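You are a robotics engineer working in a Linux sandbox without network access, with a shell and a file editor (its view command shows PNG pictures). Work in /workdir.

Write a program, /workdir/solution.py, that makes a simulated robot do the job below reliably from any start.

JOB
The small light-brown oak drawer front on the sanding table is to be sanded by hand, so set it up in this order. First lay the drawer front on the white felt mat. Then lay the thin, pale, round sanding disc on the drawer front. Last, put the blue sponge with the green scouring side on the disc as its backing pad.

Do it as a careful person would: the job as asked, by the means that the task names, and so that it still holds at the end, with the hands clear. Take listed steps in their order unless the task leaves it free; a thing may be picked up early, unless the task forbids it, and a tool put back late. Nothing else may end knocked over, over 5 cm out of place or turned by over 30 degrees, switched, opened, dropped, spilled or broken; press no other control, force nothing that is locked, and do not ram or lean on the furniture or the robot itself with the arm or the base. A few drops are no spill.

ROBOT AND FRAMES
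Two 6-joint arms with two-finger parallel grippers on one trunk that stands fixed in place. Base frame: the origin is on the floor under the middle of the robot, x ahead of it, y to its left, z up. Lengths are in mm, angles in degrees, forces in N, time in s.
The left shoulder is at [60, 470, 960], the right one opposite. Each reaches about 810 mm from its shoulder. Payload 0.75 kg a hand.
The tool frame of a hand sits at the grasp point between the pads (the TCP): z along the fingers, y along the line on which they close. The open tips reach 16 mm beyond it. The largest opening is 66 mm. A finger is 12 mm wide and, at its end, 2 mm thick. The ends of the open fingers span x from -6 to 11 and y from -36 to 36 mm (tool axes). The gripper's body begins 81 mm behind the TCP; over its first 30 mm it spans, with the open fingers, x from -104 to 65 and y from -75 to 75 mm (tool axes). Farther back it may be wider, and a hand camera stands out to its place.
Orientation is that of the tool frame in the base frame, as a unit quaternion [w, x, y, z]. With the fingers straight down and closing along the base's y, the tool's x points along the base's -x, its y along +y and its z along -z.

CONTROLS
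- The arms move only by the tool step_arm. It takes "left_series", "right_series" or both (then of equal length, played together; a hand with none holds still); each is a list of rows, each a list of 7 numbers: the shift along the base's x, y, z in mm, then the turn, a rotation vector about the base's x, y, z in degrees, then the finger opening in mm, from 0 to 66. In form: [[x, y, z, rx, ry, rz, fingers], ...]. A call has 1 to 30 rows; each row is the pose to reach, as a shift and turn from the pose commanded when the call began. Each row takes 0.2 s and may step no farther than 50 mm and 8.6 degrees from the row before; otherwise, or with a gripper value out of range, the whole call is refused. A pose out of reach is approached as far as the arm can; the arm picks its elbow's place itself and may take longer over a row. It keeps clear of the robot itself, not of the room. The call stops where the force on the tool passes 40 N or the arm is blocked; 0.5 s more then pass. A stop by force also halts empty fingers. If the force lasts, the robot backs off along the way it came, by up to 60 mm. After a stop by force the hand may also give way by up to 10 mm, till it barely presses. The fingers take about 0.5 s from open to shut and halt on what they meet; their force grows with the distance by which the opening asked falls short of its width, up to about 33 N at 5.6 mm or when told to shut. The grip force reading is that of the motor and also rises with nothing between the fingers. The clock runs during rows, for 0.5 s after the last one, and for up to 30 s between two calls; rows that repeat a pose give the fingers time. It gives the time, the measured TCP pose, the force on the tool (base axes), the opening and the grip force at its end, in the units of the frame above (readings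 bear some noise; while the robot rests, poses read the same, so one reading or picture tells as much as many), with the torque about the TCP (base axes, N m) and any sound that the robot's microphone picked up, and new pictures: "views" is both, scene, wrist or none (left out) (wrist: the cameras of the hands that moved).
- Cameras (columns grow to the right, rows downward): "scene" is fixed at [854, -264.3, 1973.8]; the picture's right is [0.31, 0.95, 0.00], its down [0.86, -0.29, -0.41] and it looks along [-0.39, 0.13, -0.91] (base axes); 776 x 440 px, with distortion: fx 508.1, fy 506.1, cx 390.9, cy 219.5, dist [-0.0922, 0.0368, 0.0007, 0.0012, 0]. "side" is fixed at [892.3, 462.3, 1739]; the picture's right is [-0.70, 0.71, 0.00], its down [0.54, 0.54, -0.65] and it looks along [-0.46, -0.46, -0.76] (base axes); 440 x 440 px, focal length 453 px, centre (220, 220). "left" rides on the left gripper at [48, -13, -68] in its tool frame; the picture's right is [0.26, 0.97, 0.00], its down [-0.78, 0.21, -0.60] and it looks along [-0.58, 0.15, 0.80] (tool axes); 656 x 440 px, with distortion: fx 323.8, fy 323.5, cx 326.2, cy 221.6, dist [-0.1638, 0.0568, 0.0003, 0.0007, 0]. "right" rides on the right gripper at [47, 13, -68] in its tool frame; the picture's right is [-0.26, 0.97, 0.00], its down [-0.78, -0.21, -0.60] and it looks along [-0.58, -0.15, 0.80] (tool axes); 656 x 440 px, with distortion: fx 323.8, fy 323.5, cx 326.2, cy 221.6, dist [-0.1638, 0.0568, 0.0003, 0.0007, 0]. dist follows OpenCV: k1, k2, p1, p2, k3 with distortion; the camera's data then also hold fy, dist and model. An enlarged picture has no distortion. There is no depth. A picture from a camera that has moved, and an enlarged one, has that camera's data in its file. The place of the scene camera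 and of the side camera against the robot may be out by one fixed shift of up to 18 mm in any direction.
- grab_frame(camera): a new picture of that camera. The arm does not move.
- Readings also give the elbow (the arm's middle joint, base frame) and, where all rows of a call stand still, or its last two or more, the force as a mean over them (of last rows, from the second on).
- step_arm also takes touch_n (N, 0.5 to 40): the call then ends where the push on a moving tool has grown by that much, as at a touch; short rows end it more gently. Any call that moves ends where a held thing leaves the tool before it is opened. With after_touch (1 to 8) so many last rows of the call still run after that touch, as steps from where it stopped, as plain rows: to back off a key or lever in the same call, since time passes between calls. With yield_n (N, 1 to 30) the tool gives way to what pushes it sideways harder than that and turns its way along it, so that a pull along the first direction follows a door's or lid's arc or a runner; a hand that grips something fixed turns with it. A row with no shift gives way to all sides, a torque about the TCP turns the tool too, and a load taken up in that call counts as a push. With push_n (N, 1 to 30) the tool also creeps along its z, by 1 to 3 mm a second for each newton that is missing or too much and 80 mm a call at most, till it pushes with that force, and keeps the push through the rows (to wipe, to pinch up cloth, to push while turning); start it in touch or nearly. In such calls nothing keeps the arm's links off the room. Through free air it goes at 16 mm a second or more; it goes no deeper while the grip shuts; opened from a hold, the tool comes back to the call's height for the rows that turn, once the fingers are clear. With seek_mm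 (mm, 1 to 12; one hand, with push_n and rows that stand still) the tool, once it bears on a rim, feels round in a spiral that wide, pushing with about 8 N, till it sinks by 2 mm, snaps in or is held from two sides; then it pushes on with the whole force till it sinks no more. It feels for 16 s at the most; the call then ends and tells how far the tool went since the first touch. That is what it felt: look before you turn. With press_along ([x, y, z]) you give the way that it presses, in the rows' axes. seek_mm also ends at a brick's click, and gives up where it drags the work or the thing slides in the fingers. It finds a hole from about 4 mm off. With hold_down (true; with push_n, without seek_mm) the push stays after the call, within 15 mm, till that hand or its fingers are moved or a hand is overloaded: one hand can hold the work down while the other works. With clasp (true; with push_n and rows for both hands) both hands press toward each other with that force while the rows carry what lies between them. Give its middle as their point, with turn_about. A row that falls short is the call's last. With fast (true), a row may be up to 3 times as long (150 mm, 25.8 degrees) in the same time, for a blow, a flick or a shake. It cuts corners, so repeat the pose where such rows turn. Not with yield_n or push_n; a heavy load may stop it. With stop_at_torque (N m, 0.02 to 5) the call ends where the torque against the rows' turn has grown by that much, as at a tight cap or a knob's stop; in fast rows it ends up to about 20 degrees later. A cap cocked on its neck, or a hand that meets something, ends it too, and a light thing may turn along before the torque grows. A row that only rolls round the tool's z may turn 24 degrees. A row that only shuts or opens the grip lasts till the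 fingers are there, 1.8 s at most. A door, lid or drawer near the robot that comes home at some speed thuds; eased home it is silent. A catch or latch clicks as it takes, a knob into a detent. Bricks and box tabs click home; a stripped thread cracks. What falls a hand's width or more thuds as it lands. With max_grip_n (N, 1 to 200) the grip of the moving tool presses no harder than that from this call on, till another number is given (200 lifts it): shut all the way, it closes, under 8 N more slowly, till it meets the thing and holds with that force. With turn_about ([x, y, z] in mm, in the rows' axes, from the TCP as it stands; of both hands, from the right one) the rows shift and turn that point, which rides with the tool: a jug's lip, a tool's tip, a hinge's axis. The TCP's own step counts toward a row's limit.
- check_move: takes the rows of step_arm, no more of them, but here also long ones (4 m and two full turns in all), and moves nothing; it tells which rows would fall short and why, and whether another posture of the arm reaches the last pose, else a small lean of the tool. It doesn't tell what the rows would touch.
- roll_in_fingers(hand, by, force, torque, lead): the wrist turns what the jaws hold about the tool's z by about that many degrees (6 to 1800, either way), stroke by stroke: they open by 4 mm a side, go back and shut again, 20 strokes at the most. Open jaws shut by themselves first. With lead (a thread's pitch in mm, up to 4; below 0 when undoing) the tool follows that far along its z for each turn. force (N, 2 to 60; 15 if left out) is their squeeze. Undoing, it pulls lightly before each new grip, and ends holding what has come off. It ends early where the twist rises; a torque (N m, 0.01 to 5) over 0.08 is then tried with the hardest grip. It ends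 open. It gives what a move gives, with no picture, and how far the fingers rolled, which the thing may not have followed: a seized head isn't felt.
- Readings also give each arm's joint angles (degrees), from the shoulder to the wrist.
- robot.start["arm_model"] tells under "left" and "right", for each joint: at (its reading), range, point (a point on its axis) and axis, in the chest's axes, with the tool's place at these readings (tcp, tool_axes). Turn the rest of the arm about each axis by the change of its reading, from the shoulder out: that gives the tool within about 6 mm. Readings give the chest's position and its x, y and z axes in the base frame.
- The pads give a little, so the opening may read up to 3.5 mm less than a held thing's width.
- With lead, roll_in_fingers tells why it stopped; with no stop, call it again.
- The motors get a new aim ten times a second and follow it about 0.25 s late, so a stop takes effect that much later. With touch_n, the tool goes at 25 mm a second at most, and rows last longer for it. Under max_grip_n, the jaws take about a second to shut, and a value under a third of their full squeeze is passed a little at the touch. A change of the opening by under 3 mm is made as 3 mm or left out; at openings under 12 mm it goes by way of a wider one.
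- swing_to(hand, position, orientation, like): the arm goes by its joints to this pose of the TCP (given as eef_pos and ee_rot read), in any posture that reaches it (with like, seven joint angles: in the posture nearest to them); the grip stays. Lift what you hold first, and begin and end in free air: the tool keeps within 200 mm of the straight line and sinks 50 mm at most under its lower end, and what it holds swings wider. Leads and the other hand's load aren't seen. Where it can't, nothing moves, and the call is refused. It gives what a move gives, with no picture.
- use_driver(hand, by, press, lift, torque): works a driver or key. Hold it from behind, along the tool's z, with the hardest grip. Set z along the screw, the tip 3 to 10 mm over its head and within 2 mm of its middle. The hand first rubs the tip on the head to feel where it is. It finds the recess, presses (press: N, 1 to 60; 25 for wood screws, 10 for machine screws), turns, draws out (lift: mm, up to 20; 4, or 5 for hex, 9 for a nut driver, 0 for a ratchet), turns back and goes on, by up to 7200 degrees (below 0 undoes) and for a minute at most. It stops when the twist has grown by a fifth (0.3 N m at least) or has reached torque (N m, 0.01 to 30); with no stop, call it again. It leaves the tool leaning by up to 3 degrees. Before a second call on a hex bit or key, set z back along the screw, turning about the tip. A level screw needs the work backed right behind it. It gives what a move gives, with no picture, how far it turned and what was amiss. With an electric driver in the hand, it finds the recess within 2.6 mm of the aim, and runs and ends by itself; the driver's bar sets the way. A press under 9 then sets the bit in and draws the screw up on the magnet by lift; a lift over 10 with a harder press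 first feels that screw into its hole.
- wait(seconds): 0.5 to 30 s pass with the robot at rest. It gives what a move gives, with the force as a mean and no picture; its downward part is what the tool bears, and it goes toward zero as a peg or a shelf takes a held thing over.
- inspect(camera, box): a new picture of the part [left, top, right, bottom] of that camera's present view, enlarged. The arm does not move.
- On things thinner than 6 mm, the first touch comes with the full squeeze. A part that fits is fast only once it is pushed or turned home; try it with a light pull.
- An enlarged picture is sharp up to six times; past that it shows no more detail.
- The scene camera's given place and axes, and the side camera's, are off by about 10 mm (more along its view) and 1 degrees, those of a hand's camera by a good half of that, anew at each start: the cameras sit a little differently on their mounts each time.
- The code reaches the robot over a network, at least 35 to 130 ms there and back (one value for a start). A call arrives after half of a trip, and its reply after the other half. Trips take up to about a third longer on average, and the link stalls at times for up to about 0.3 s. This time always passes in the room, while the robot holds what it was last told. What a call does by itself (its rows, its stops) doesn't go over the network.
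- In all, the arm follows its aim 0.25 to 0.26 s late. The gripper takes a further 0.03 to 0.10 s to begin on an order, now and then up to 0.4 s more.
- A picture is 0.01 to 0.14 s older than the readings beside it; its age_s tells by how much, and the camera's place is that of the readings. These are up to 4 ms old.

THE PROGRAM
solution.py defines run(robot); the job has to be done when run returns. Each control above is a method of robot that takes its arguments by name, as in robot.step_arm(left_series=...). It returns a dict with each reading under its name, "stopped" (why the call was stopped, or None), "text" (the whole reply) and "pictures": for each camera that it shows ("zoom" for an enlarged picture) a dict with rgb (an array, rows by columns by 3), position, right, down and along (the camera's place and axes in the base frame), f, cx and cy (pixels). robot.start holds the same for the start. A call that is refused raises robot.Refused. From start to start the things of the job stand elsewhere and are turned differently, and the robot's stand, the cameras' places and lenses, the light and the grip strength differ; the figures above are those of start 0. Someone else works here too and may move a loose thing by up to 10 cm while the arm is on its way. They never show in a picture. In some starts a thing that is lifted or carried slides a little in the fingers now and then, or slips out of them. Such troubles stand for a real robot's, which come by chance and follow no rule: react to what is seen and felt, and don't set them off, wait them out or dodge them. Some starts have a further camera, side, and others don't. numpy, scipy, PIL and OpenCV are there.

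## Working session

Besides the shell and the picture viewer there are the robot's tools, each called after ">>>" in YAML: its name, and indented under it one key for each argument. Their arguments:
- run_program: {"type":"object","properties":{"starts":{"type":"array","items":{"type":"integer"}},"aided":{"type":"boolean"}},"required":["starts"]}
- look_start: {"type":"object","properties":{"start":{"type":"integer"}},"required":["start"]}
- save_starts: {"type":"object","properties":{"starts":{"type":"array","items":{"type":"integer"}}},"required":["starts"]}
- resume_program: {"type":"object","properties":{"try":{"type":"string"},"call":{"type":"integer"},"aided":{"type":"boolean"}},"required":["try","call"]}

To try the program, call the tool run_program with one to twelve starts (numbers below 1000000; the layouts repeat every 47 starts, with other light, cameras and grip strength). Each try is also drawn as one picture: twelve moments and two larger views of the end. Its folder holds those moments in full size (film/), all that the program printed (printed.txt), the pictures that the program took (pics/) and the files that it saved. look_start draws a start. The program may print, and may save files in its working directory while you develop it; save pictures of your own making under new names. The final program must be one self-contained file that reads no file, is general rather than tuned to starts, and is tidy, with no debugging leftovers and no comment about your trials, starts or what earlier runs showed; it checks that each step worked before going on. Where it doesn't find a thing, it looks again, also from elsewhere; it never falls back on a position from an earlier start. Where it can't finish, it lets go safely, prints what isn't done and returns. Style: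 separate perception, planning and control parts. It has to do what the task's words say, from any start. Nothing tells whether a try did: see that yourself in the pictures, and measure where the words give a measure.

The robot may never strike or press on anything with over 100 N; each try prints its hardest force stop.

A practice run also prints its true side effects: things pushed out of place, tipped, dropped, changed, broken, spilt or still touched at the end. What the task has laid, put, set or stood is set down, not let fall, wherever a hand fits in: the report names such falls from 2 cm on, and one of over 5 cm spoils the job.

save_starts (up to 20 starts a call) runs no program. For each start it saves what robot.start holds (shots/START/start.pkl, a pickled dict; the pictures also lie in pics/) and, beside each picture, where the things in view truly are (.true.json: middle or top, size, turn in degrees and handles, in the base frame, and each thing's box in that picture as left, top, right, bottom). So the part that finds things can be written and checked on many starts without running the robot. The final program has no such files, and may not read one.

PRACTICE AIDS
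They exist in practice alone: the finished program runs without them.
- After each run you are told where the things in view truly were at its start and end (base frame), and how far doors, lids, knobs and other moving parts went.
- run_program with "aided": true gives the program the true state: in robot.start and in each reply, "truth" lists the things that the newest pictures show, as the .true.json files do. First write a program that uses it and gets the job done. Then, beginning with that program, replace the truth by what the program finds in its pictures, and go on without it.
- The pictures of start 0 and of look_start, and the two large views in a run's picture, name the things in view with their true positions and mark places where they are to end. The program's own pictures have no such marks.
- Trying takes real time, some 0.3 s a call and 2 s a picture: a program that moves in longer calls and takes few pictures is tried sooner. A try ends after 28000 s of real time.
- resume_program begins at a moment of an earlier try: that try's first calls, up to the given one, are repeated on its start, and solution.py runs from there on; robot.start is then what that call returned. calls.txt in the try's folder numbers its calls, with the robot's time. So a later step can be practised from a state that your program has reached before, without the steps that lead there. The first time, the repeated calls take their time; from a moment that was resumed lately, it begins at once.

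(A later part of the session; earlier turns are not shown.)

>>> run_program:
  starts: [0,1,2,4,5,6,7,8]
  aided: true

```text
start 0: the program ran to its end; ended at 36 s after 34 calls; force stops 0; side effects: none; picture: runs/005_start0/film.png
truly, at the start (base frame, mm): oak drawer front middle [552.0, -208.0, 930.0], turned 8.0 degrees; clean filter mat middle [510.0, 35.0, 924.0], turned -90.0 degrees; new P240 sanding disc middle [615.0, 207.0, 921.0], turned -77.0 degrees; sponge middle [554.0, 353.0, 936.0]; emergency stop middle [688.0, -791.0, 870.0], slid to 0.0 (shut 0.0, open 6.0); zone selector middle [670.0, -826.0, 859.0], turned to 0.0 degrees (shut 0.0, open 90.0); vacuum selector middle [628.0, -887.0, 855.0], turned to 0.0 degrees (shut 0.0, open 60.0); yellow reset button middle [651.0, -859.0, 853.0], slid to -0.0 (shut 0.0, open 4.0); red stop button middle [610.0, -918.0, 849.0], slid to -0.0 (shut 0.0, open 4.0); green start button middle [590.0, -949.0, 847.0], slid to -0.0 (shut 0.0, open 4.0)
truly, at the end (base frame, mm): oak drawer front middle [552.0, -208.0, 930.0], turned 8.0 degrees; clean filter mat middle [510.0, 35.0, 924.0], turned -90.0 degrees; new P240 sanding disc middle [615.0, 207.0, 921.0], turned -77.0 degrees; sponge middle [554.0, 353.0, 936.0]; sander switch middle [855.0, 552.0, 1062.0], slid to 0.0 (shut 0.0, open 10.0); pad sander middle [855.0, 562.0, 997.0], turned -90.0 degrees; emergency stop middle [688.0, -791.0, 870.0], slid to 0.0 (shut 0.0, open 6.0); zone selector middle [670.0, -826.0, 859.0], turned to 0.0 degrees (shut 0.0, open 90.0); yellow reset button middle [651.0, -859.0, 853.0], slid to -0.0 (shut 0.0, open 4.0); vacuum selector middle [628.0, -887.0, 855.0], turned to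 0.0 degrees (shut 0.0, open 60.0)
truly, parts that move: emergency stop slides from 0 (shut) to 6 (open) mm: 0 at the start, 0 to 0 on the way, 0 at the end; zone selector turns from 0 (shut) to 90 (open) degrees: 0 at the start, 0 to 0 on the way, 0 at the end; vacuum selector turns from 0 (shut) to 60 (open) degrees: 0 at the start, 0 to 0 on the way, 0 at the end; yellow reset button slides from 0 (shut) to 4 (open) mm: -0 at the start, -0 to -0 on the way, -0 at the end; red stop button slides from 0 (shut) to 4 (open) mm: -0 at the start, -0 to -0 on the way, -0 at the end; green start button slides from 0 (shut) to 4 (open) mm: -0 at the start, -0 to -0 on the way, -0 at the end; sander switch slides from 0 (shut) to 10 (open) mm: 0 at the start, 0 to 0 on the way, 0 at the end
.02, -0.02, -1.0] F [35.  11.2  8.3] T [-0.23, 0.34, -0.01] open 65.9 gf 0.2 q [-18.4  45.1   0.   30.4   0.7 106.  -18.2] stop None
 left t 14.2 p [ 574.   638.1 1001.7] z [-0.02, -0.02, -1.0] F [32.7 10.8  9.7] T [-0.23, 0.37, -0.04] open 65.9 gf 0.0 q [-18.4  44.8   0.   31.6   0.7 104.9 -18.2] stop None
 left t 15.0 p [573.7 638.2 995.1] z [-0.02, -0.02, -1.0] F [34.6 11.2  8.6] T [-0.2, 0.32, -0.02] open 65.9 gf 0.1 q [-18.4  44.2   0.   34.    0.7 103.2 -18.2] stop None
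 left t 15.8 p [572.5 637.7 990.2] z [-0.02, -0.02, -1.0] F [34.2 11.3  7.5] T [-0.18, 0.35, -0.02] open 65.9 gf 0.0 q [-18.4  43.2   0.   36.8   0.7 101.4 -18.2] stop None
 left t 16.6 p [572.2 637.7 984.7] z [-0.02, -0.02, -1.0] F [33.1 10.9  8. ] T [-0.18, 0.34, -0.02] open 65.9 gf 0.0 q [-18.4  42.6   0.   39.    0.7  99.8 -18.2] stop None
 left t 17.5 p [572.5 637.9 981.4] z [-0.02, -0.02, -1.0] F [32.2 10.   7.3] T [-0.21, 0.36, -0.01] open 65.9 gf 0.1 q [-18.4  42.4   0.   40.    0.7  98.9 -18.2] stop None
 right t 28.8 p [ 568.3 -503.9  951.3] z [0.01, 0.0, -1.0] F [26.3 -1.6  3.1] T [-0.04, 0.36, -0.03] open 65.9 gf 0.0 q [-3.8 32.1  0.  63.8  0.  83.7 -4.1] stop None
 right t 29.6 p [ 567.9 -504.3  948.9] z [0.0, 0.0, -1.0] F [25.5 -1.1  3.3] T [-0.04, 0.44, 0.0] open 65.9 gf 0.1 q [-3.9 32.1  0.  64.4  0.1 83.2 -4.1] stop None
 right t 30.3 p [ 567.7 -504.8  944.2] z [0.01, 0.0, -1.0] F [26.  -0.8  4. ] T [-0.05, 0.42, -0.03] open 65.9 gf 0.1 q [-4.  32.1  0.  65.3  0.1 82.2 -4.2] stop None
 right t 31.1 p [ 566.7 -505.2  939.2] z [0.01, 0.0, -1.0] F [24.7 -0.4  3. ] T [-0.06, 0.46, -0.02] open 65.9 gf 0.1 q [-4.  32.1  0.  66.3  0.1 81.3 -4.3] stop None
 right t 31.9 p [ 567.1 -505.5  937.3] z [0.01, 0.0, -1.0] F [25.7 -2.   5.7] T [-0.07, 0.53, -0.03] open 65.9 gf 0.0 q [-4.  32.   0.  66.8  0.1 80.6 -4.3] stop None
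 right t 32.7 p [ 567.1 -505.5  937.2] z [0.02, 0.0, -1.0] F [18.8 -1.3  8.2] T [-0.15, 0.61, -0.05] open 65.9 gf 0.0 q [-4.  31.7  0.  67.3  0.1 80.  -4.2] stop None
 right t 33.5 p [ 567.  -505.6  937.2] z [0.03, 0.0, -1.0] F [18.9 -1.3 11.5] T [-0.11, 0.63, -0.1] open 65.9 gf 0.0 q [-4.  31.2  0.  68.1  0.1 79.  -4.1] stop None
 right t 34.3 p [ 567.1 -505.7  937.2] z [0.04, -0.0, -1.0] F [16.7 -1.5 15. ] T [-0.21, 0.69, -0.17] open 65.9 gf 0.0 q [-4.  30.9  0.  68.7  0.1 78.3 -4. ] stop None
 right t 35.1 p [ 567.1 -505.7  937.1] z [0.04, -0.0, -1.0] F [13.6 -1.2 18.2] T [-0.3, 0.78, -0.22] open 65.9 gf 0.1 q [-4.  30.6  0.  69.2  0.1 77.7 -3.9] stop None

start 1: the program ran to its end; ended at 36 s after 34 calls; force stops 0; side effects: none; picture: runs/005_start1/film.png
truly, at the start (base frame, mm): oak drawer front middle [562.0, -313.0, 930.0], turned -85.0 degrees; clean filter mat middle [510.0, -65.0, 924.0], turned -90.0 degrees; new P240 sanding disc middle [537.0, 119.0, 921.0], turned 42.0 degrees; sponge middle [522.0, 313.0, 936.0]
truly, at the end (base frame, mm): oak drawer front middle [562.0, -313.0, 930.0], turned -85.0 degrees; clean filter mat middle [510.0, -65.0, 924.0], turned -90.0 degrees; new P240 sanding disc middle [537.0, 119.0, 921.0], turned 42.0 degrees; sponge middle [522.0, 313.0, 936.0]; pad sander middle [855.0, 583.0, 997.0], turned -90.0 degrees; sander battery middle [855.0, 631.0, 1050.0], turned -90.0 degrees; sander switch middle [855.0, 573.0, 1062.0], slid to 0.0 (shut 0.0, open 10.0); emergency stop middle [688.0, -891.0, 870.0], slid to 0.0 (shut 0.0, open 6.0); zone selector middle [670.0, -926.0, 859.0], turned to 0.0 degrees (shut 0.0, open 90.0); large cabinet door middle [887.0, 343.0, 930.0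], turned -90.0 degrees; yellow reset button middle [650.0, -959.0, 853.0], slid to -0.0 (shut 0.0, open 4.0)
truly, parts that move: sander switch slides from 0 (shut) to 10 (open) mm: 0 at the start, 0 to 0 on the way, 0 at the end; emergency stop slides from 0 (shut) to 6 (open) mm: 0 at the start, 0 to 0 on the way, 0 at the end; zone selector turns from 0 (shut) to 90 (open) degrees: 0 at the start, 0 to 0 on the way, 0 at the end; yellow reset button slides from 0 (shut) to 4 (open) mm: -0 at the start, -0 to -0 on the way, -0 at the end
 -0.17] open 66.0 gf 0.2 q [-14.2  55.5   0.   23.8   0.  100.7 -14.8] stop None
 left t 14.4 p [618.3 611.2 936.8] z [0.01, 0.0, -1.0] F [22.6  6.5 19.3] T [-0.43, 0.63, -0.16] open 66.0 gf 0.1 q [-14.2  54.3   0.   26.1   0.   99.1 -14.9] stop None
 left t 15.2 p [618.3 611.1 936.8] z [0.01, 0.0, -1.0] F [20.9  6.8 21.9] T [-0.48, 0.68, -0.26] open 66.0 gf 0.0 q [-14.2  53.5   0.   27.7   0.   98.  -15. ] stop None
 left t 16.0 p [618.4 611.1 936.7] z [0.02, 0.01, -1.0] F [19.   5.5 26. ] T [-0.57, 0.73, -0.25] open 66.0 gf 0.2 q [-14.2  52.6   0.   29.5   0.   96.7 -15.1] stop None
 left t 16.8 p [618.4 611.  936.6] z [0.03, 0.01, -1.0] F [16.   5.5 28.5] T [-0.64, 0.77, -0.33] open 66.0 gf 0.0 q [-14.2  51.9   0.   30.7   0.   95.8 -15.2] stop None
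 left t 17.6 p [618.7 610.9 936.8] z [0.03, 0.01, -1.0] F [15.7  4.8 30.9] T [-0.71, 0.93, -0.32] open 66.0 gf 0.1 q [-14.2  51.3   0.   31.9   0.   94.9 -15.3] stop None
 right t 28.5 p [ 568.8 -602.   950.5] z [0.0, 0.0, -1.0] F [26.8 -5.8  2.8] T [0.03, 0.32, -0.09] open 66.0 gf 0.0 q [-14.6  36.3   0.   56.7   0.2  86.9 -14.7] stop None
 right t 29.3 p [ 568.3 -601.9  945.6] z [0.0, 0.0, -1.0] F [26.1 -5.8  2.9] T [0.06, 0.28, -0.05] open 66.0 gf 0.1 q [-14.6  36.3   0.   57.8   0.2  85.8 -14.7] stop None
 right t 30.1 p [ 568.8 -601.9  943.6] z [0.01, 0.0, -1.0] F [22.5 -5.4  3.1] T [0.06, 0.35, -0.03] open 66.0 gf 0.1 q [-14.6  36.2   0.   58.3   0.2  85.2 -14.7] stop None
 right t 30.9 p [ 567.8 -602.   937.7] z [0.01, 0.0, -1.0] F [24.2 -5.9  3.8] T [0.04, 0.32, -0.03] open 66.0 gf 0.0 q [-14.6  36.2   0.   59.5   0.2  84.1 -14.7] stop None
 right t 31.6 p [ 568.2 -602.2  937.4] z [0.01, -0.0, -1.0] F [21.7 -5.8  8.1] T [0.02, 0.35, -0.09] open 66.0 gf 0.0 q [-14.6  35.9   0.   60.    0.2  83.4 -14.7] stop None
 right t 32.6 p [ 568.1 -602.3  937.2] z [0.02, -0.0, -1.0] F [20.1 -4.8  9.5] T [-0.02, 0.37, -0.06] open 65.7 gf 0.1 q [-14.6  35.4   0.   60.9   0.2  82.5 -14.6] stop None
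 right t 33.4 p [ 567.9 -602.3  937.1] z [0.03, -0.01, -1.0] F [18.2 -4.2 12.2] T [-0.13, 0.38, -0.1] open 65.7 gf 0.1 q [-14.6  35.1   0.   61.5   0.   81.7 -14.4] stop None
 right t 34.2 p [ 568.  -602.4  937. ] z [0.04, -0.01, -1.0] F [14.  -2.8 15.2] T [-0.11, 0.41, -0.13] open 65.7 gf 0.1 q [-14.6  34.7   0.   62.2   0.   81.  -14.2] stop None
 right t 35.0 p [ 568.1 -602.5  936.9] z [0.04, -0.01, -1.0] F [10.9 -2.5 18.3] T [-0.24, 0.47, -0.25] open 65.3 gf 0.0 q [-14.6  34.4   0.   62.7  -0.1  80.3 -14.1] stop None

start 2: the program ran to its end; ended at 38 s after 34 calls; force stops 0; side effects: none; picture: runs/005_start2/film.png
truly, at the start (base frame, mm): oak drawer front middle [580.0, -255.0, 930.0], turned -11.0 degrees; clean filter mat middle [510.0, -15.0, 924.0], turned -90.0 degrees; new P240 sanding disc middle [522.0, 171.0, 921.0], turned 11.0 degrees; sponge middle [509.0, 408.0, 936.0]; emergency stop middle [688.0, -841.0, 870.0], slid to 0.0 (shut 0.0, open 6.0); zone selector middle [670.0, -876.0, 859.0], turned to 0.0 degrees (shut 0.0, open 90.0); yellow reset button middle [650.0, -909.0, 853.0], slid to -0.0 (shut 0.0, open 4.0); vacuum selector middle [628.0, -937.0, 855.0], turned to 0.0 degrees (shut 0.0, open 60.0)
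truly, at the end (base frame, mm): oak drawer front middle [580.0, -255.0, 930.0], turned -11.0 degrees; clean filter mat middle [510.0, -15.0, 924.0], turned -90.0 degrees; new P240 sanding disc middle [522.0, 171.0, 921.0], turned 11.0 degrees; sponge middle [509.0, 408.0, 936.0]; sander battery middle [923.0, 620.0, 1050.0], turned -90.0 degrees; pad sander middle [923.0, 572.0, 997.0], turned -90.0 degrees; sander switch middle [923.0, 562.0, 1062.0], slid to 0.0 (shut 0.0, open 10.0); emergency stop middle [688.0, -841.0, 870.0], slid to 0.0 (shut 0.0, open 6.0); zone selector middle [670.0, -876.0, 859.0], turned to 0.0 degrees (shut 0.0, open 90.0); yellow reset button middle [650.0, -909.0, 853.0], slid to -0.0 (shut 0.0, open 4.0); vacuum selector middle [628.0, -937.0, 855.0], turned to 0.0 degrees (shut 0.0, open 60.0)
truly, parts that move: emergency stop slides from 0 (shut) to 6 (open) mm: 0 at the start, 0 to 0 on the way, 0 at the end; zone selector turns from 0 (shut) to 90 (open) degrees: 0 at the start, 0 to 0 on the way, 0 at the end; yellow reset button slides from 0 (shut) to 4 (open) mm: -0 at the start, -0 to -0 on the way, -0 at the end; vacuum selector turns from 0 (shut) to 60 (open) degrees: 0 at the start, 0 to 0 on the way, 0 at the end; sander switch slides from 0 (shut) to 10 (open) mm: 0 at the start, 0 to 0 on the way, 0 at the end; red stop button slides from 0 (shut) to 4 (open) mm: -0 at the start, -0 to -0 on the way, -0 at the end
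0.03, -0.02, -1.0] F [35.4 10.3  7.9] T [-0.15, 0.3, 0.02] open 65.5 gf 0.0 q [-15.6  47.1   0.   32.    0.3 103.  -15.3] stop None
 left t 14.8 p [586.9 616.  973.3] z [-0.03, -0.02, -1.0] F [35.8  9.7  8.4] T [-0.19, 0.34, -0.01] open 65.5 gf 0.1 q [-15.6  46.3   0.   34.5   0.3 101.4 -15.3] stop None
 left t 15.6 p [586.6 616.1 968.4] z [-0.03, -0.02, -1.0] F [35.   9.7  7.7] T [-0.16, 0.31, 0.03] open 65.5 gf 0.1 q [-15.6  45.8   0.   36.2   0.3 100.1 -15.3] stop None
 left t 16.5 p [586.  615.9 962.6] z [-0.03, -0.02, -1.0] F [35.6  9.7  6.7] T [-0.17, 0.3, 0.03] open 65.5 gf 0.2 q [-15.6  45.3   0.   38.4   0.3  98.5 -15.3] stop None
 left t 17.3 p [586.1 616.  957.9] z [-0.03, -0.02, -1.0] F [34.8 10.4  6. ] T [-0.16, 0.31, 0.01] open 65.5 gf 0.0 q [-15.6  45.    0.   39.7   0.3  97.4 -15.3] stop None
 left t 18.1 p [585.9 616.  953.3] z [-0.03, -0.02, -1.0] F [34.8  9.8  5.4] T [-0.17, 0.33, 0.01] open 65.5 gf 0.1 q [-15.6  44.9   0.   40.9   0.3  96.4 -15.3] stop None
 right t 29.9 p [ 568.9 -552.7  953.6] z [0.01, -0.0, -1.0] F [21.3 -3.8  3.2] T [-0.04, 0.38, 0.0] open 66.0 gf 0.1 q [-9.2 33.3  0.  61.5 -0.1 84.6 -9.2] stop None
 right t 30.6 p [ 568.7 -552.7  949.7] z [0.01, -0.0, -1.0] F [20.2 -3.2  3. ] T [-0.06, 0.38, 0.03] open 66.0 gf 0.0 q [-9.2 33.3  0.  62.3 -0.1 83.8 -9.2] stop None
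 right t 31.4 p [ 568.3 -552.6  944.9] z [0.01, -0.01, -1.0] F [18.6 -2.1  3.7] T [-0.03, 0.38, 0.04] open 66.0 gf 0.1 q [-9.2 33.2  0.  63.2 -0.1 82.8 -9.2] stop None
 right t 32.2 p [ 568.3 -552.6  940.6] z [0.02, -0.01, -1.0] F [17.1 -2.5  2.4] T [-0.05, 0.4, -0.01] open 66.0 gf 0.1 q [-9.2 33.2  0.  64.  -0.1 81.9 -9.2] stop None
 right t 33.0 p [ 568.  -552.5  937.4] z [0.02, -0.01, -1.0] F [21.  -3.5  6.5] T [0.1, 0.4, 0.02] open 66.0 gf 0.0 q [-9.2 33.2  0.  64.7 -0.1 81.1 -9.2] stop None
 right t 33.9 p [ 568.2 -552.6  937.3] z [0.02, -0.01, -1.0] F [17.7 -2.7  9.5] T [0.17, 0.49, 0.04] open 65.8 gf 0.1 q [-9.2 32.9  0.  65.3 -0.1 80.4 -9.6] stop None
 right t 34.8 p [ 568.2 -552.6  937.2] z [0.03, -0.01, -1.0] F [14.8 -2.8 11.9] T [0.27, 0.58, 0.06] open 65.8 gf 0.2 q [-9.3 32.5  0.  66.   0.1 79.5 -9.7] stop None
 right t 35.6 p [ 568.2 -552.6  937.1] z [0.04, -0.01, -1.0] F [12.7 -2.3 15.9] T [0.35, 0.7, 0.14] open 65.8 gf 0.2 q [-9.3 32.1  0.  66.6  0.1 78.9 -9.9] stop None
 right t 36.4 p [ 568.3 -552.6  937.1] z [0.05, -0.01, -1.0] F [ 8.2 -2.1 19.2] T [0.47, 0.77, 0.21] open 65.8 gf 0.0 q [ -9.3  31.8   0.   67.2   0.1  78.2 -10.1] stop None

start 4: the program ran to its end; ended at 36 s after 34 calls; force stops 0; side effects: none; picture: runs/005_start4/film.png
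truly, at the start (base frame, mm): oak drawer front middle [522.0, -246.0, 930.0], turned -4.0 degrees; clean filter mat middle [460.0, -15.0, 924.0], turned -90.0 degrees; new P240 sanding disc middle [476.0, 204.0, 921.0], turned -108.0 degrees; sponge middle [497.0, 395.0, 936.0]; emergency stop middle [638.0, -841.0, 870.0], slid to 0.0 (shut 0.0, open 6.0); zone selector middle [620.0, -876.0, 859.0], turned to 0.0 degrees (shut 0.0, open 90.0); yellow reset button middle [600.0, -909.0, 853.0], slid to -0.0 (shut 0.0, open 4.0); vacuum selector middle [578.0, -937.0, 855.0], turned to 0.0 degrees (shut 0.0, open 60.0); red stop button middle [560.0, -968.0, 849.0], slid to -0.0 (shut 0.0, open 4.0); green start button middle [539.0, -999.0, 847.0], slid to -0.0 (shut 0.0, open 4.0)
truly, at the end (base frame, mm): oak drawer front middle [522.0, -246.0, 930.0], turned -4.0 degrees; clean filter mat middle [460.0, -15.0, 924.0], turned -90.0 degrees; new P240 sanding disc middle [476.0, 204.0, 921.0], turned -108.0 degrees; sponge middle [497.0, 395.0, 936.0]; sander battery middle [805.0, 664.0, 1050.0], turned -90.0 degrees; sander switch middle [805.0, 606.0, 1062.0], slid to 0.0 (shut 0.0, open 10.0); pad sander middle [805.0, 616.0, 997.0], turned -90.0 degrees; emergency stop middle [638.0, -841.0, 870.0], slid to 0.0 (shut 0.0, open 6.0); zone selector middle [620.0, -876.0, 859.0], turned to 0.0 degrees (shut 0.0, open 90.0); yellow reset button middle [600.0, -909.0, 853.0], slid to -0.0 (shut 0.0, open 4.0); large cabinet door middle [837.0, 376.0, 930.0], turned -90.0 degrees; vacuum selector middle [578.0, -937.0, 855.0], turned to 0.0 degrees (shut 0.0, open 60.0); red stop button middle [560.0, -968.0, 849.0], slid to -0.0 (shut 0.0, open 4.0)
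truly, parts that move: emergency stop slides from 0 (shut) to 6 (open) mm: 0 at the start, 0 to 0 on the way, 0 at the end; zone selector turns from 0 (shut) to 90 (open) degrees: 0 at the start, 0 to 0 on the way, 0 at the end; yellow reset button slides from 0 (shut) to 4 (open) mm: -0 at the start, -0 to -0 on the way, -0 at the end; vacuum selector turns from 0 (shut) to 60 (open) degrees: 0 at the start, 0 to 0 on the way, 0 at the end; red stop button slides from 0 (shut) to 4 (open) mm: -0 at the start, -0 to -0 on the way, -0 at the end; green start button slides from 0 (shut) to 4 (open) mm: -0 at the start, -0 to -0 on the way, -0 at the end; sander switch slides from 0 (shut) to 10 (open) mm: 0 at the start, 0 to 0 on the way, 0 at the end
 0.36, 0.01] open 66.1 gf 0.1 q [-20.4  40.4   0.   51.1  -0.2  87.4 -20.6] stop None
 left t 14.3 p [569.6 660.4 937.5] z [0.02, 0.01, -1.0] F [24.2  8.2  5.3] T [-0.01, 0.37, -0.02] open 66.1 gf 0.1 q [-20.4  40.4   0.   52.   -0.2  86.3 -20.6] stop None
 left t 15.1 p [569.5 660.4 937.3] z [0.03, 0.01, -1.0] F [24.8  8.8  9.3] T [-0.19, 0.46, 0.01] open 65.7 gf 0.1 q [-20.4  40.    0.   52.8  -0.2  85.6 -20.6] stop None
 left t 15.8 p [569.5 660.4 937.4] z [0.03, 0.02, -1.0] F [21.9  7.7 11.9] T [-0.29, 0.53, -0.02] open 66.1 gf 0.1 q [-20.4  39.5   0.   53.6  -0.2  84.8 -20.6] stop None
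 left t 16.6 p [569.5 660.4 937.4] z [0.04, 0.02, -1.0] F [19.3  7.6 14.3] T [-0.37, 0.59, -0.08] open 66.1 gf 0.1 q [-20.4  39.2   0.   54.3  -0.1  84.1 -20.7] stop None
 left t 17.4 p [569.6 660.3 937.5] z [0.05, 0.02, -1.0] F [17.   6.9 18.5] T [-0.42, 0.7, -0.14] open 66.1 gf 0.0 q [-20.4  38.8   0.   55.   -0.1  83.3 -20.9] stop None
 right t 28.5 p [ 518.7 -554.2  953.1] z [0.01, -0.0, -1.0] F [17.  -3.1  1.7] T [0.03, 0.35, 0.03] open 66.1 gf 0.0 q [-10.4  22.8   0.   78.8   0.   78.  -10.3] stop None
 right t 29.2 p [ 519.2 -554.3  950.4] z [0.01, -0.0, -1.0] F [13.6 -2.7  2.8] T [-0.01, 0.39, 0.11] open 66.1 gf 0.1 q [-10.4  22.8   0.   79.4   0.   77.1 -10.3] stop None
 right t 30.0 p [ 518.3 -553.9  946.2] z [0.01, -0.0, -1.0] F [13.7 -2.8  3. ] T [-0.01, 0.42, 0.03] open 66.1 gf 0.0 q [-10.4  22.8   0.   80.2   0.   76.3 -10.3] stop None
 right t 30.8 p [ 519.1 -554.4  944.1] z [0.02, -0.0, -1.0] F [10.3 -1.7  3.6] T [0.02, 0.42, 0.04] open 66.1 gf 0.0 q [-10.4  22.8   0.   80.7   0.   75.4 -10.3] stop None
 right t 31.6 p [ 518.2 -554.3  939.7] z [0.02, -0.0, -1.0] F [ 8.9 -1.8  3.7] T [0.01, 0.32, 0.03] open 66.1 gf 0.0 q [-10.4  22.8   0.   81.5   0.   74.5 -10.3] stop None
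 right t 32.4 p [ 519.  -554.3  937.7] z [0.03, -0.0, -1.0] F [ 8.  -1.2  3.6] T [-0.04, 0.38, 0.04] open 66.1 gf 0.1 q [-10.4  22.8   0.   81.9   0.   73.8 -10.3] stop None
 right t 33.1 p [ 519.3 -554.3  937.3] z [0.04, -0.0, -1.0] F [10.8 -1.7 13. ] T [0.36, 0.55, 0.08] open 65.7 gf 0.1 q [-10.5  22.6   0.   82.3   0.2  73.2 -10.5] stop None
 right t 34.0 p [ 519.3 -554.3  937.3] z [0.04, -0.0, -1.0] F [ 8.5 -1.8 17.3] T [0.42, 0.64, 0.15] open 65.7 gf 0.1 q [-10.5  22.2   0.   82.9   0.2  72.4 -10.6] stop None
 right t 34.8 p [ 519.3 -554.4  937.3] z [0.05, -0.01, -1.0] F [ 5.9 -1.2 20.8] T [0.55, 0.75, 0.18] open 65.7 gf 0.1 q [-10.5  21.9   0.   83.4   0.2  71.7 -10.7] stop None

start 5: the program ran to its end; ended at 38 s after 34 calls; force stops 0; side effects: none; picture: runs/005_start5/film.png
truly, at the start (base frame, mm): oak drawer front middle [497.0, -295.0, 930.0], turned -3.0 degrees; clean filter mat middle [460.0, -65.0, 924.0], turned -90.0 degrees; new P240 sanding disc middle [455.0, 103.0, 921.0], turned -73.0 degrees; sponge middle [462.0, 382.0, 936.0]
truly, at the end (base frame, mm): oak drawer front middle [497.0, -295.0, 930.0], turned -3.0 degrees; clean filter mat middle [460.0, -65.0, 924.0], turned -90.0 degrees; new P240 sanding disc middle [455.0, 103.0, 921.0], turned -73.0 degrees; sponge middle [462.0, 382.0, 936.0]; sander battery middle [780.0, 570.0, 1050.0], turned -90.0 degrees; sander switch middle [780.0, 512.0, 1062.0], slid to 0.0 (shut 0.0, open 10.0); pad sander middle [780.0, 522.0, 997.0], turned -90.0 degrees; emergency stop middle [638.0, -891.0, 870.0], slid to 0.0 (shut 0.0, open 6.0); zone selector middle [620.0, -926.0, 859.0], turned to 0.0 degrees (shut 0.0, open 90.0); yellow reset button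 middle [601.0, -959.0, 853.0], slid to -0.0 (shut 0.0, open 4.0); vacuum selector middle [578.0, -987.0, 855.0], turned to 0.0 degrees (shut 0.0, open 60.0); large cabinet door middle [812.0, 282.0, 930.0], turned -90.0 degrees
truly, parts that move: sander switch slides from 0 (shut) to 10 (open) mm: 0 at the start, 0 to 0 on the way, 0 at the end; emergency stop slides from 0 (shut) to 6 (open) mm: 0 at the start, 0 to 0 on the way, 0 at the end; zone selector turns from 0 (shut) to 90 (open) degrees: 0 at the start, 0 to 0 on the way, 0 at the end; yellow reset button slides from 0 (shut) to 4 (open) mm: -0 at the start, -0 to -0 on the way, -0 at the end; vacuum selector turns from 0 (shut) to 60 (open) degrees: 0 at the start, 0 to 0 on the way, 0 at the end
18, 0.41, 0.04] open 65.8 gf 0.2 q [-15.5  36.4   0.   58.5   0.   84.5 -15.6] stop None
 left t 14.6 p [568.  610.7 938.6] z [0.02, 0.01, -1.0] F [24.7  5.9  7.3] T [-0.09, 0.45, 0.08] open 65.7 gf 0.1 q [-15.5  36.2   0.   59.2   0.   83.7 -15.6] stop None
 left t 15.4 p [567.9 610.7 938.5] z [0.02, 0.01, -1.0] F [22.8  6.8  9.7] T [-0.01, 0.45, 0.02] open 65.7 gf 0.0 q [-15.5  35.7   0.   60.1   0.   82.7 -15.6] stop None
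 left t 16.2 p [568.  610.8 938.4] z [0.03, 0.01, -1.0] F [19.8  4.8 12.7] T [0.03, 0.49, 0.09] open 65.5 gf 0.1 q [-15.5  35.3   0.   60.8   0.   81.9 -15.5] stop None
 left t 16.9 p [568.  610.9 938.3] z [0.04, 0.01, -1.0] F [18.5  3.9 15.8] T [0.11, 0.59, 0.14] open 65.5 gf 0.1 q [-15.5  35.    0.   61.4  -0.1  81.3 -15.5] stop None
 left t 17.7 p [568.  611.  938.2] z [0.05, 0.01, -1.0] F [15.5  3.3 18.5] T [0.12, 0.6, 0.2] open 65.4 gf 0.2 q [-15.5  34.7   0.   62.   -0.1  80.6 -15.4] stop None
 right t 30.5 p [ 517.9 -603.2  953.6] z [0.01, -0.0, -1.0] F [17.6 -5.8  3.1] T [0.03, 0.37, 0.03] open 65.5 gf 0.2 q [-16.2  25.    0.   75.3   0.   79.5 -16.2] stop None
 right t 31.3 p [ 518.3 -603.   949.7] z [0.01, -0.0, -1.0] F [17.2 -6.3  2.4] T [0.02, 0.36, 0.05] open 65.5 gf 0.1 q [-16.2  25.    0.   76.    0.   78.4 -16.2] stop None
 right t 32.0 p [ 517.4 -602.6  945.1] z [0.01, -0.0, -1.0] F [14.8 -4.3  3.4] T [0.02, 0.4, 0.03] open 65.5 gf 0.0 q [-16.2  25.    0.   77.    0.   77.5 -16.2] stop None
 right t 32.8 p [ 517.4 -602.5  941. ] z [0.01, -0.0, -1.0] F [15.8 -5.3  3. ] T [0.01, 0.33, 0.01] open 65.5 gf 0.1 q [-16.2  25.    0.   77.7   0.   76.5 -16.2] stop None
 right t 33.6 p [ 516.5 -602.5  936.7] z [0.02, -0.01, -1.0] F [13.8 -4.3  3.6] T [-0.04, 0.34, -0.01] open 65.5 gf 0.0 q [-16.2  25.    0.   78.6   0.   75.6 -16.2] stop None
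 right t 34.3 p [ 517.  -602.8  936.3] z [0.02, -0.01, -1.0] F [13.6 -3.9  9.8] T [-0.08, 0.44, -0.13] open 65.4 gf 0.0 q [-16.2  24.9   0.   78.8   0.   75.1 -16. ] stop None
 right t 35.1 p [ 516.9 -602.8  936.2] z [0.03, -0.01, -1.0] F [12.4 -2.6 13.7] T [0.08, 0.59, -0.07] open 65.4 gf 0.1 q [-16.2  24.5   0.   79.5   0.   74.2 -16. ] stop None
 right t 35.9 p [ 517.4 -602.7  936. ] z [0.03, -0.01, -1.0] F [ 9.1 -3.9 16.9] T [0.52, 0.71, 0.16] open 65.5 gf 0.0 q [-16.2  24.3   0.   79.8   0.   73.8 -16.5] stop None
 right t 36.6 p [ 517.5 -602.7  936. ] z [0.04, -0.01, -1.0] F [ 5.3 -3.2 22.4] T [0.66, 0.89, 0.23] open 65.5 gf 0.1 q [-16.2  24.1   0.   80.2   0.   73.2 -16.7] stop None

start 6: the program ran to its end; ended at 36 s after 34 calls; force stops 0; side effects: none; picture: runs/005_start6/film.png
truly, at the start (base frame, mm): oak drawer front middle [575.0, -312.0, 930.0], turned -36.0 degrees; clean filter mat middle [510.0, -65.0, 924.0], turned -90.0 degrees; new P240 sanding disc middle [526.0, 206.0, 921.0], turned 108.0 degrees; sponge middle [497.0, 373.0, 936.0]
truly, at the end (base frame, mm): oak drawer front middle [575.0, -312.0, 930.0], turned -36.0 degrees; clean filter mat middle [510.0, -65.0, 924.0], turned -90.0 degrees; new P240 sanding disc middle [526.0, 206.0, 921.0], turned 108.0 degrees; sponge middle [497.0, 373.0, 936.0]; pad sander middle [929.0, 522.0, 997.0], turned -90.0 degrees; sander battery middle [929.0, 570.0, 1050.0], turned -90.0 degrees; sander switch middle [929.0, 512.0, 1062.0], slid to 0.0 (shut 0.0, open 10.0); emergency stop middle [688.0, -891.0, 870.0], slid to 0.0 (shut 0.0, open 6.0); zone selector middle [670.0, -926.0, 859.0], turned to 0.0 degrees (shut 0.0, open 90.0); yellow reset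 button middle [651.0, -959.0, 853.0], slid to -0.0 (shut 0.0, open 4.0); vacuum selector middle [628.0, -987.0, 855.0], turned to 0.0 degrees (shut 0.0, open 60.0)
truly, parts that move: sander switch slides from 0 (shut) to 10 (open) mm: 0 at the start, 0 to 0 on the way, 0 at the end; emergency stop slides from 0 (shut) to 6 (open) mm: 0 at the start, 0 to 0 on the way, 0 at the end; zone selector turns from 0 (shut) to 90 (open) degrees: 0 at the start, 0 to 0 on the way, 0 at the end; yellow reset button slides from 0 (shut) to 4 (open) mm: -0 at the start, -0 to -0 on the way, -0 at the end; vacuum selector turns from 0 (shut) to 60 (open) degrees: 0 at the start, 0 to 0 on the way, 0 at the end; red stop button slides from 0 (shut) to 4 (open) mm: -0 at the start, -0 to -0 on the way, -0 at the end
 [0.05, 0.54, 0.04] open 65.5 gf 0.0 q [-14.1  52.6   0.   29.1   0.   97.7 -14.1] stop None
 left t 14.3 p [616.4 609.5 938.6] z [0.02, 0.01, -1.0] F [27.   5.7 18.2] T [0.06, 0.58, 0.08] open 65.5 gf 0.0 q [-14.1  51.7   0.   30.8   0.   96.4 -14. ] stop None
 left t 15.1 p [616.4 609.7 938.5] z [0.02, 0.01, -1.0] F [24.   6.9 21.4] T [0.11, 0.63, 0.17] open 65.5 gf 0.1 q [-14.1  51.    0.   32.2   0.   95.4 -13.9] stop None
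 left t 15.8 p [616.4 609.8 938.3] z [0.03, 0.01, -1.0] F [22.1  4.  24.8] T [0.2, 0.73, 0.23] open 65.2 gf 0.0 q [-14.1  50.3   0.   33.6   0.   94.3 -13.7] stop None
 left t 16.6 p [616.4 610.3 938.2] z [0.04, 0.01, -1.0] F [18.6  3.3 27.2] T [0.22, 0.81, 0.24] open 65.0 gf 0.0 q [-14.1  49.7   0.   34.6  -0.1  93.4 -13.6] stop None
 left t 17.4 p [616.4 610.4 938. ] z [0.05, 0.01, -1.0] F [16.5  2.7 28.7] T [0.26, 0.83, 0.3] open 65.0 gf 0.0 q [-14.1  49.    0.   36.1  -0.1  92.2 -13.5] stop None
 right t 28.4 p [ 568.4 -601.9  951.9] z [0.01, -0.0, -1.0] F [24.3 -6.3  3.1] T [0.12, 0.31, -0.02] open 66.0 gf 0.1 q [-14.6  35.9   0.   57.3   0.   86.3 -14.6] stop None
 right t 29.2 p [ 568.  -602.3  946. ] z [0.01, -0.0, -1.0] F [26.1 -6.2  2.8] T [0.12, 0.3, -0.05] open 66.0 gf 0.1 q [-14.6  35.8   0.   58.5   0.   85.1 -14.6] stop None
 right t 30.0 p [ 568.5 -602.5  942.8] z [0.01, -0.0, -1.0] F [23.5 -5.6  3.1] T [0.1, 0.3, -0.03] open 66.0 gf 0.0 q [-14.6  35.8   0.   59.2   0.   84.2 -14.6] stop None
 right t 30.7 p [ 567.6 -602.1  937.7] z [0.01, -0.0, -1.0] F [22.8 -5.9  2.4] T [0.08, 0.29, 0.0] open 66.0 gf 0.1 q [-14.6  35.8   0.   60.2   0.   83.4 -14.6] stop None
 right t 31.5 p [ 567.8 -602.2  936.5] z [0.02, -0.0, -1.0] F [21.8 -5.9  6.7] T [0.04, 0.36, -0.07] open 66.0 gf 0.1 q [-14.6  35.6   0.   60.7   0.   82.6 -14.6] stop None
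 right t 32.3 p [ 567.8 -602.3  936.4] z [0.02, -0.01, -1.0] F [19.2 -4.7  7.8] T [-0.01, 0.41, -0.07] open 65.8 gf 0.0 q [-14.6  35.3   0.   61.3   0.   82.  -14.5] stop None
 right t 33.0 p [ 567.8 -602.4  936.2] z [0.03, -0.01, -1.0] F [15.6 -4.2 11.2] T [-0.09, 0.47, -0.1] open 65.8 gf 0.1 q [-14.6  34.9   0.   62.    0.   81.2 -14.4] stop None
 right t 33.8 p [ 567.9 -602.4  936.3] z [0.04, -0.01, -1.0] F [15.4 -4.7 14.1] T [0.41, 0.53, 0.09] open 66.0 gf 0.1 q [-14.6  34.4   0.   62.9   0.1  80.2 -14.8] stop None
 right t 34.6 p [ 567.9 -602.4  936.3] z [0.05, -0.01, -1.0] F [11.8 -3.6 18.3] T [0.52, 0.63, 0.11] open 66.0 gf 0.1 q [-14.7  34.1   0.   63.4   0.1  79.6 -14.9] stop None

start 7: the program ran to its end; ended at 34 s after 34 calls; force stops 0; side effects: none; picture: runs/005_start7/film.png
truly, at the start (base frame, mm): oak drawer front middle [501.0, -267.0, 930.0], turned 40.0 degrees; clean filter mat middle [460.0, -15.0, 924.0], turned -90.0 degrees; new P240 sanding disc middle [490.0, 171.0, 921.0], turned -76.0 degrees; sponge middle [562.0, 486.0, 936.0]; emergency stop middle [638.0, -841.0, 870.0], slid to 0.0 (shut 0.0, open 6.0); zone selector middle [620.0, -876.0, 859.0], turned to 0.0 degrees (shut 0.0, open 90.0)
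truly, at the end (base frame, mm): oak drawer front middle [501.0, -267.0, 930.0], turned 40.0 degrees; clean filter mat middle [460.0, -15.0, 924.0], turned -90.0 degrees; new P240 sanding disc middle [490.0, 171.0, 921.0], turned -76.0 degrees; sponge middle [562.0, 486.0, 936.0]; emergency stop middle [638.0, -841.0, 870.0], slid to 0.0 (shut 0.0, open 6.0); pad sander middle [805.0, 653.0, 997.0], turned -90.0 degrees; sander switch middle [805.0, 643.0, 1062.0], slid to 0.0 (shut 0.0, open 10.0); sander battery middle [805.0, 701.0, 1050.0], turned -90.0 degrees; zone selector middle [620.0, -876.0, 859.0], turned to 0.0 degrees (shut 0.0, open 90.0); yellow reset button middle [600.0, -909.0, 853.0], slid to -0.0 (shut 0.0, open 4.0); vacuum selector middle [578.0, -937.0, 855.0], turned to 0.0 degrees (shut 0.0, open 60.0)
truly, parts that move: emergency stop slides from 0 (shut) to 6 (open) mm: 0 at the start, 0 to 0 on the way, 0 at the end; zone selector turns from 0 (shut) to 90 (open) degrees: 0 at the start, 0 to 0 on the way, 0 at the end; sander switch slides from 0 (shut) to 10 (open) mm: 0 at the start, 0 to 0 on the way, 0 at the end; yellow reset button slides from 0 (shut) to 4 (open) mm: -0 at the start, -0 to -0 on the way, -0 at the end; vacuum selector turns from 0 (shut) to 60 (open) degrees: 0 at the start, 0 to 0 on the way, 0 at the end
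7] T [-0.24, 0.28, 0.0] open 66.0 gf 0.1 q [-25.5  17.8   0.   88.2   0.1  72.7 -25.6] stop None
 left t 13.6 p [458.1 658.8 939.6] z [0.02, 0.01, -1.0] F [1.1 1.9 5.6] T [-0.22, 0.28, -0.03] open 66.0 gf 0.1 q [-25.4  18.1   0.   88.9   0.1  71.8 -25.5] stop None
 left t 14.4 p [458.8 659.1 936.7] z [0.02, 0.01, -1.0] F [ 5.1  2.8 14.1] T [-0.61, 0.48, -0.03] open 66.0 gf 0.1 q [-25.4  18.2   0.   89.2   0.1  71.2 -25.5] stop None
 left t 15.1 p [458.8 659.1 936.7] z [0.03, 0.01, -1.0] F [ 5.8  4.2 21.9] T [-0.85, 0.63, -0.08] open 66.0 gf 0.1 q [-25.4  17.9   0.   89.8   0.1  70.4 -25.6] stop None
 left t 15.9 p [458.9 659.2 936.7] z [0.04, 0.02, -1.0] F [ 3.1  2.8 24.8] T [-0.9, 0.8, -0.16] open 66.0 gf 0.0 q [-25.4  17.6   0.   90.1   0.1  69.9 -25.8] stop None
 left t 16.6 p [459.2 659.2 936.6] z [0.04, 0.02, -1.0] F [ 2.3  2.5 31.5] T [-1.15, 1.04, -0.26] open 66.0 gf 0.0 q [-25.4  17.5   0.   90.4   0.1  69.4 -26. ] stop None
 right t 27.2 p [ 517.8 -551.5  950.1] z [0.0, 0.0, -1.0] F [18.9 -3.2  2.2] T [-0.03, 0.4, 0.02] open 66.0 gf 0.0 q [-10.1  23.    0.   79.2   0.1  77.9 -10.1] stop None
 right t 28.0 p [ 518.4 -551.5  947.3] z [0.01, -0.0, -1.0] F [16.1 -2.4  3.2] T [0.0, 0.38, 0.03] open 66.0 gf 0.1 q [-10.1  22.9   0.   79.8   0.1  77.  -10.2] stop None
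 right t 28.7 p [ 517.6 -551.4  942.9] z [0.01, -0.0, -1.0] F [15.9 -2.   3.2] T [-0.02, 0.42, 0.0] open 66.0 gf 0.1 q [-10.1  22.9   0.   80.7   0.1  76.1 -10.2] stop None
 right t 29.5 p [ 517.5 -551.4  939.7] z [0.01, -0.0, -1.0] F [14.7 -2.1  3.8] T [-0.04, 0.37, 0.0] open 66.0 gf 0.0 q [-10.1  22.9   0.   81.3   0.1  75.2 -10.2] stop None
 right t 30.3 p [ 517.7 -551.9  937.5] z [0.02, -0.0, -1.0] F [12.2 -1.7  3.8] T [-0.02, 0.42, 0.0] open 66.0 gf 0.1 q [-10.2  22.9   0.   81.8   0.1  74.4 -10.2] stop None
 right t 31.0 p [ 518.  -552.   937.2] z [0.02, -0.0, -1.0] F [12.7 -2.6 12.5] T [0.32, 0.62, 0.13] open 66.0 gf 0.0 q [-10.2  22.8   0.   82.1   0.2  74.  -10.6] stop None
 right t 31.8 p [ 518.1 -552.   937.2] z [0.03, -0.0, -1.0] F [10.1 -3.2 16. ] T [0.39, 0.66, 0.2] open 66.0 gf 0.1 q [-10.2  22.5   0.   82.5   0.2  73.4 -10.7] stop None
 right t 32.5 p [ 518.2 -552.1  937.2] z [0.04, -0.0, -1.0] F [ 6.7 -1.3 21.2] T [0.54, 0.76, 0.27] open 66.0 gf 0.0 q [-10.2  22.2   0.   82.9   0.2  72.8 -10.9] stop None
 right t 33.3 p [ 518.1 -552.1  937.3] z [0.05, -0.0, -1.0] F [ 5.3 -1.9 25. ] T [0.61, 0.83, 0.26] open 66.0 gf 0.0 q [-10.3  21.8   0.   83.6   0.3  72.  -11. ] stop None

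start 8: the program ran to its end; ended at 38 s after 34 calls; force stops 0; side effects: none; picture: runs/005_start8/film.png
truly, at the start (base frame, mm): oak drawer front middle [569.0, -362.0, 930.0], turned -156.0 degrees; clean filter mat middle [510.0, -115.0, 924.0], turned -90.0 degrees; new P240 sanding disc middle [501.0, 139.0, 921.0], turned 99.0 degrees; sponge middle [626.0, 270.0, 936.0]
truly, at the end (base frame, mm): oak drawer front middle [569.0, -362.0, 930.0], turned -156.0 degrees; clean filter mat middle [510.0, -115.0, 924.0], turned -90.0 degrees; new P240 sanding disc middle [501.0, 139.0, 921.0], turned 99.0 degrees; sponge middle [626.0, 270.0, 936.0]; pad sander middle [855.0, 532.0, 997.0], turned -90.0 degrees; sander battery middle [855.0, 580.0, 1050.0], turned -90.0 degrees; sander switch middle [855.0, 522.0, 1062.0], slid to 0.0 (shut 0.0, open 10.0); yellow reset button middle [650.0, -1009.0, 853.0], slid to -0.0 (shut 0.0, open 4.0); vacuum selector middle [628.0, -1037.0, 855.0], turned to 0.0 degrees (shut 0.0, open 60.0)
truly, parts that move: sander switch slides from 0 (shut) to 10 (open) mm: 0 at the start, 0 to 0 on the way, 0 at the end; emergency stop slides from 0 (shut) to 6 (open) mm: 0 at the start, 0 to 0 on the way, 0 at the end; zone selector turns from 0 (shut) to 90 (open) degrees: 0 at the start, 0 to 0 on the way, 0 at the end; yellow reset button slides from 0 (shut) to 4 (open) mm: -0 at the start, -0 to -0 on the way, -0 at the end; vacuum selector turns from 0 (shut) to 60 (open) degrees: 0 at the start, 0 to 0 on the way, 0 at the end
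0.4, 0.02] open 66.0 gf 0.1 q [-11.2  20.8   0.   83.4  -0.1  74.6 -11.2] stop None
 left t 15.0 p [509.  558.8 943.3] z [0.03, 0.01, -1.0] F [7.1 2.1 5.5] T [-0.16, 0.37, 0.0] open 66.0 gf 0.0 q [-11.2  20.8   0.   83.9  -0.1  73.8 -11.2] stop None
 left t 15.8 p [508.5 559.  939.4] z [0.03, 0.01, -1.0] F [6.2 2.8 5.4] T [-0.16, 0.4, 0.04] open 66.0 gf 0.2 q [-11.1  20.8   0.   84.6  -0.1  72.9 -11.2] stop None
 left t 16.7 p [508.7 559.  937.3] z [0.03, 0.01, -1.0] F [10.   2.9 12.8] T [-0.45, 0.57, -0.06] open 65.8 gf 0.0 q [-11.1  20.8   0.   85.   -0.1  72.3 -11.2] stop None
 left t 17.5 p [509.  559.  937.1] z [0.03, 0.01, -1.0] F [ 8.7  2.8 19.4] T [-0.61, 0.72, -0.17] open 66.0 gf 0.2 q [-11.1  20.8   0.   85.2  -0.2  72.  -11.5] stop None
 left t 18.3 p [509.  559.  937.2] z [0.05, 0.01, -1.0] F [ 4.9  2.3 22.5] T [-0.78, 0.82, -0.2] open 65.8 gf 0.0 q [-11.1  20.4   0.   85.8  -0.2  71.2 -11.5] stop None
 right t 29.9 p [ 568.4 -652.7  950.1] z [0.0, -0.0, -1.0] F [ 28.8 -10.4   3.3] T [0.21, 0.25, -0.02] open 66.0 gf 0.1 q [-19.7  40.4   0.   49.6  -0.1  89.9 -19.7] stop None
 right t 30.7 p [ 568.  -652.6  943.6] z [-0.0, -0.0, -1.0] F [ 30.2 -11.3   3.7] T [0.18, 0.25, -0.02] open 66.0 gf 0.1 q [-19.7  40.4   0.   50.8  -0.1  88.8 -19.7] stop None
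 right t 31.6 p [ 567.6 -652.6  939. ] z [-0.0, -0.0, -1.0] F [28.1 -9.7  3.3] T [0.18, 0.26, -0.03] open 66.0 gf 0.0 q [-19.7  40.3   0.   51.9  -0.1  87.8 -19.7] stop None
 right t 32.4 p [ 567.6 -652.5  936.6] z [0.01, -0.0, -1.0] F [ 27.  -10.7   4.8] T [0.27, 0.33, -0.03] open 66.0 gf 0.1 q [-19.7  40.1   0.   52.8  -0.1  86.9 -19.7] stop None
 right t 33.2 p [ 567.6 -652.5  936.7] z [0.01, -0.01, -1.0] F [24.6 -9.2  8.7] T [0.3, 0.44, 0.01] open 66.0 gf 0.0 q [-19.7  39.6   0.   53.6  -0.1  86.  -19.7] stop None
 right t 34.0 p [ 567.5 -652.5  936.9] z [0.02, -0.01, -1.0] F [23.6 -8.5  9.6] T [0.33, 0.45, -0.01] open 66.0 gf 0.1 q [-19.7  38.9   0.   54.8  -0.1  84.9 -19.7] stop None
 right t 34.9 p [ 567.4 -652.5  936.9] z [0.03, -0.01, -1.0] F [20.  -6.7 12.9] T [0.45, 0.46, 0.02] open 66.0 gf 0.0 q [-19.7  38.5   0.   55.5  -0.1  84.1 -19.7] stop None
 right t 35.7 p [ 567.5 -652.6  936.9] z [0.04, -0.02, -1.0] F [16.9 -6.6 15.4] T [0.5, 0.58, 0.09] open 66.0 gf 0.1 q [-19.7  38.1   0.   56.2  -0.1  83.4 -19.8] stop None
 right t 36.8 p [ 567.5 -652.6  936.9] z [0.04, -0.02, -1.0] F [ 7.5 -3.4 16.4] T [0.48, 0.3, 0.23] open 66.0 gf 0.0 q [-19.7  37.8   0.   56.8  -0.1  82.7 -20. ] stop None
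```

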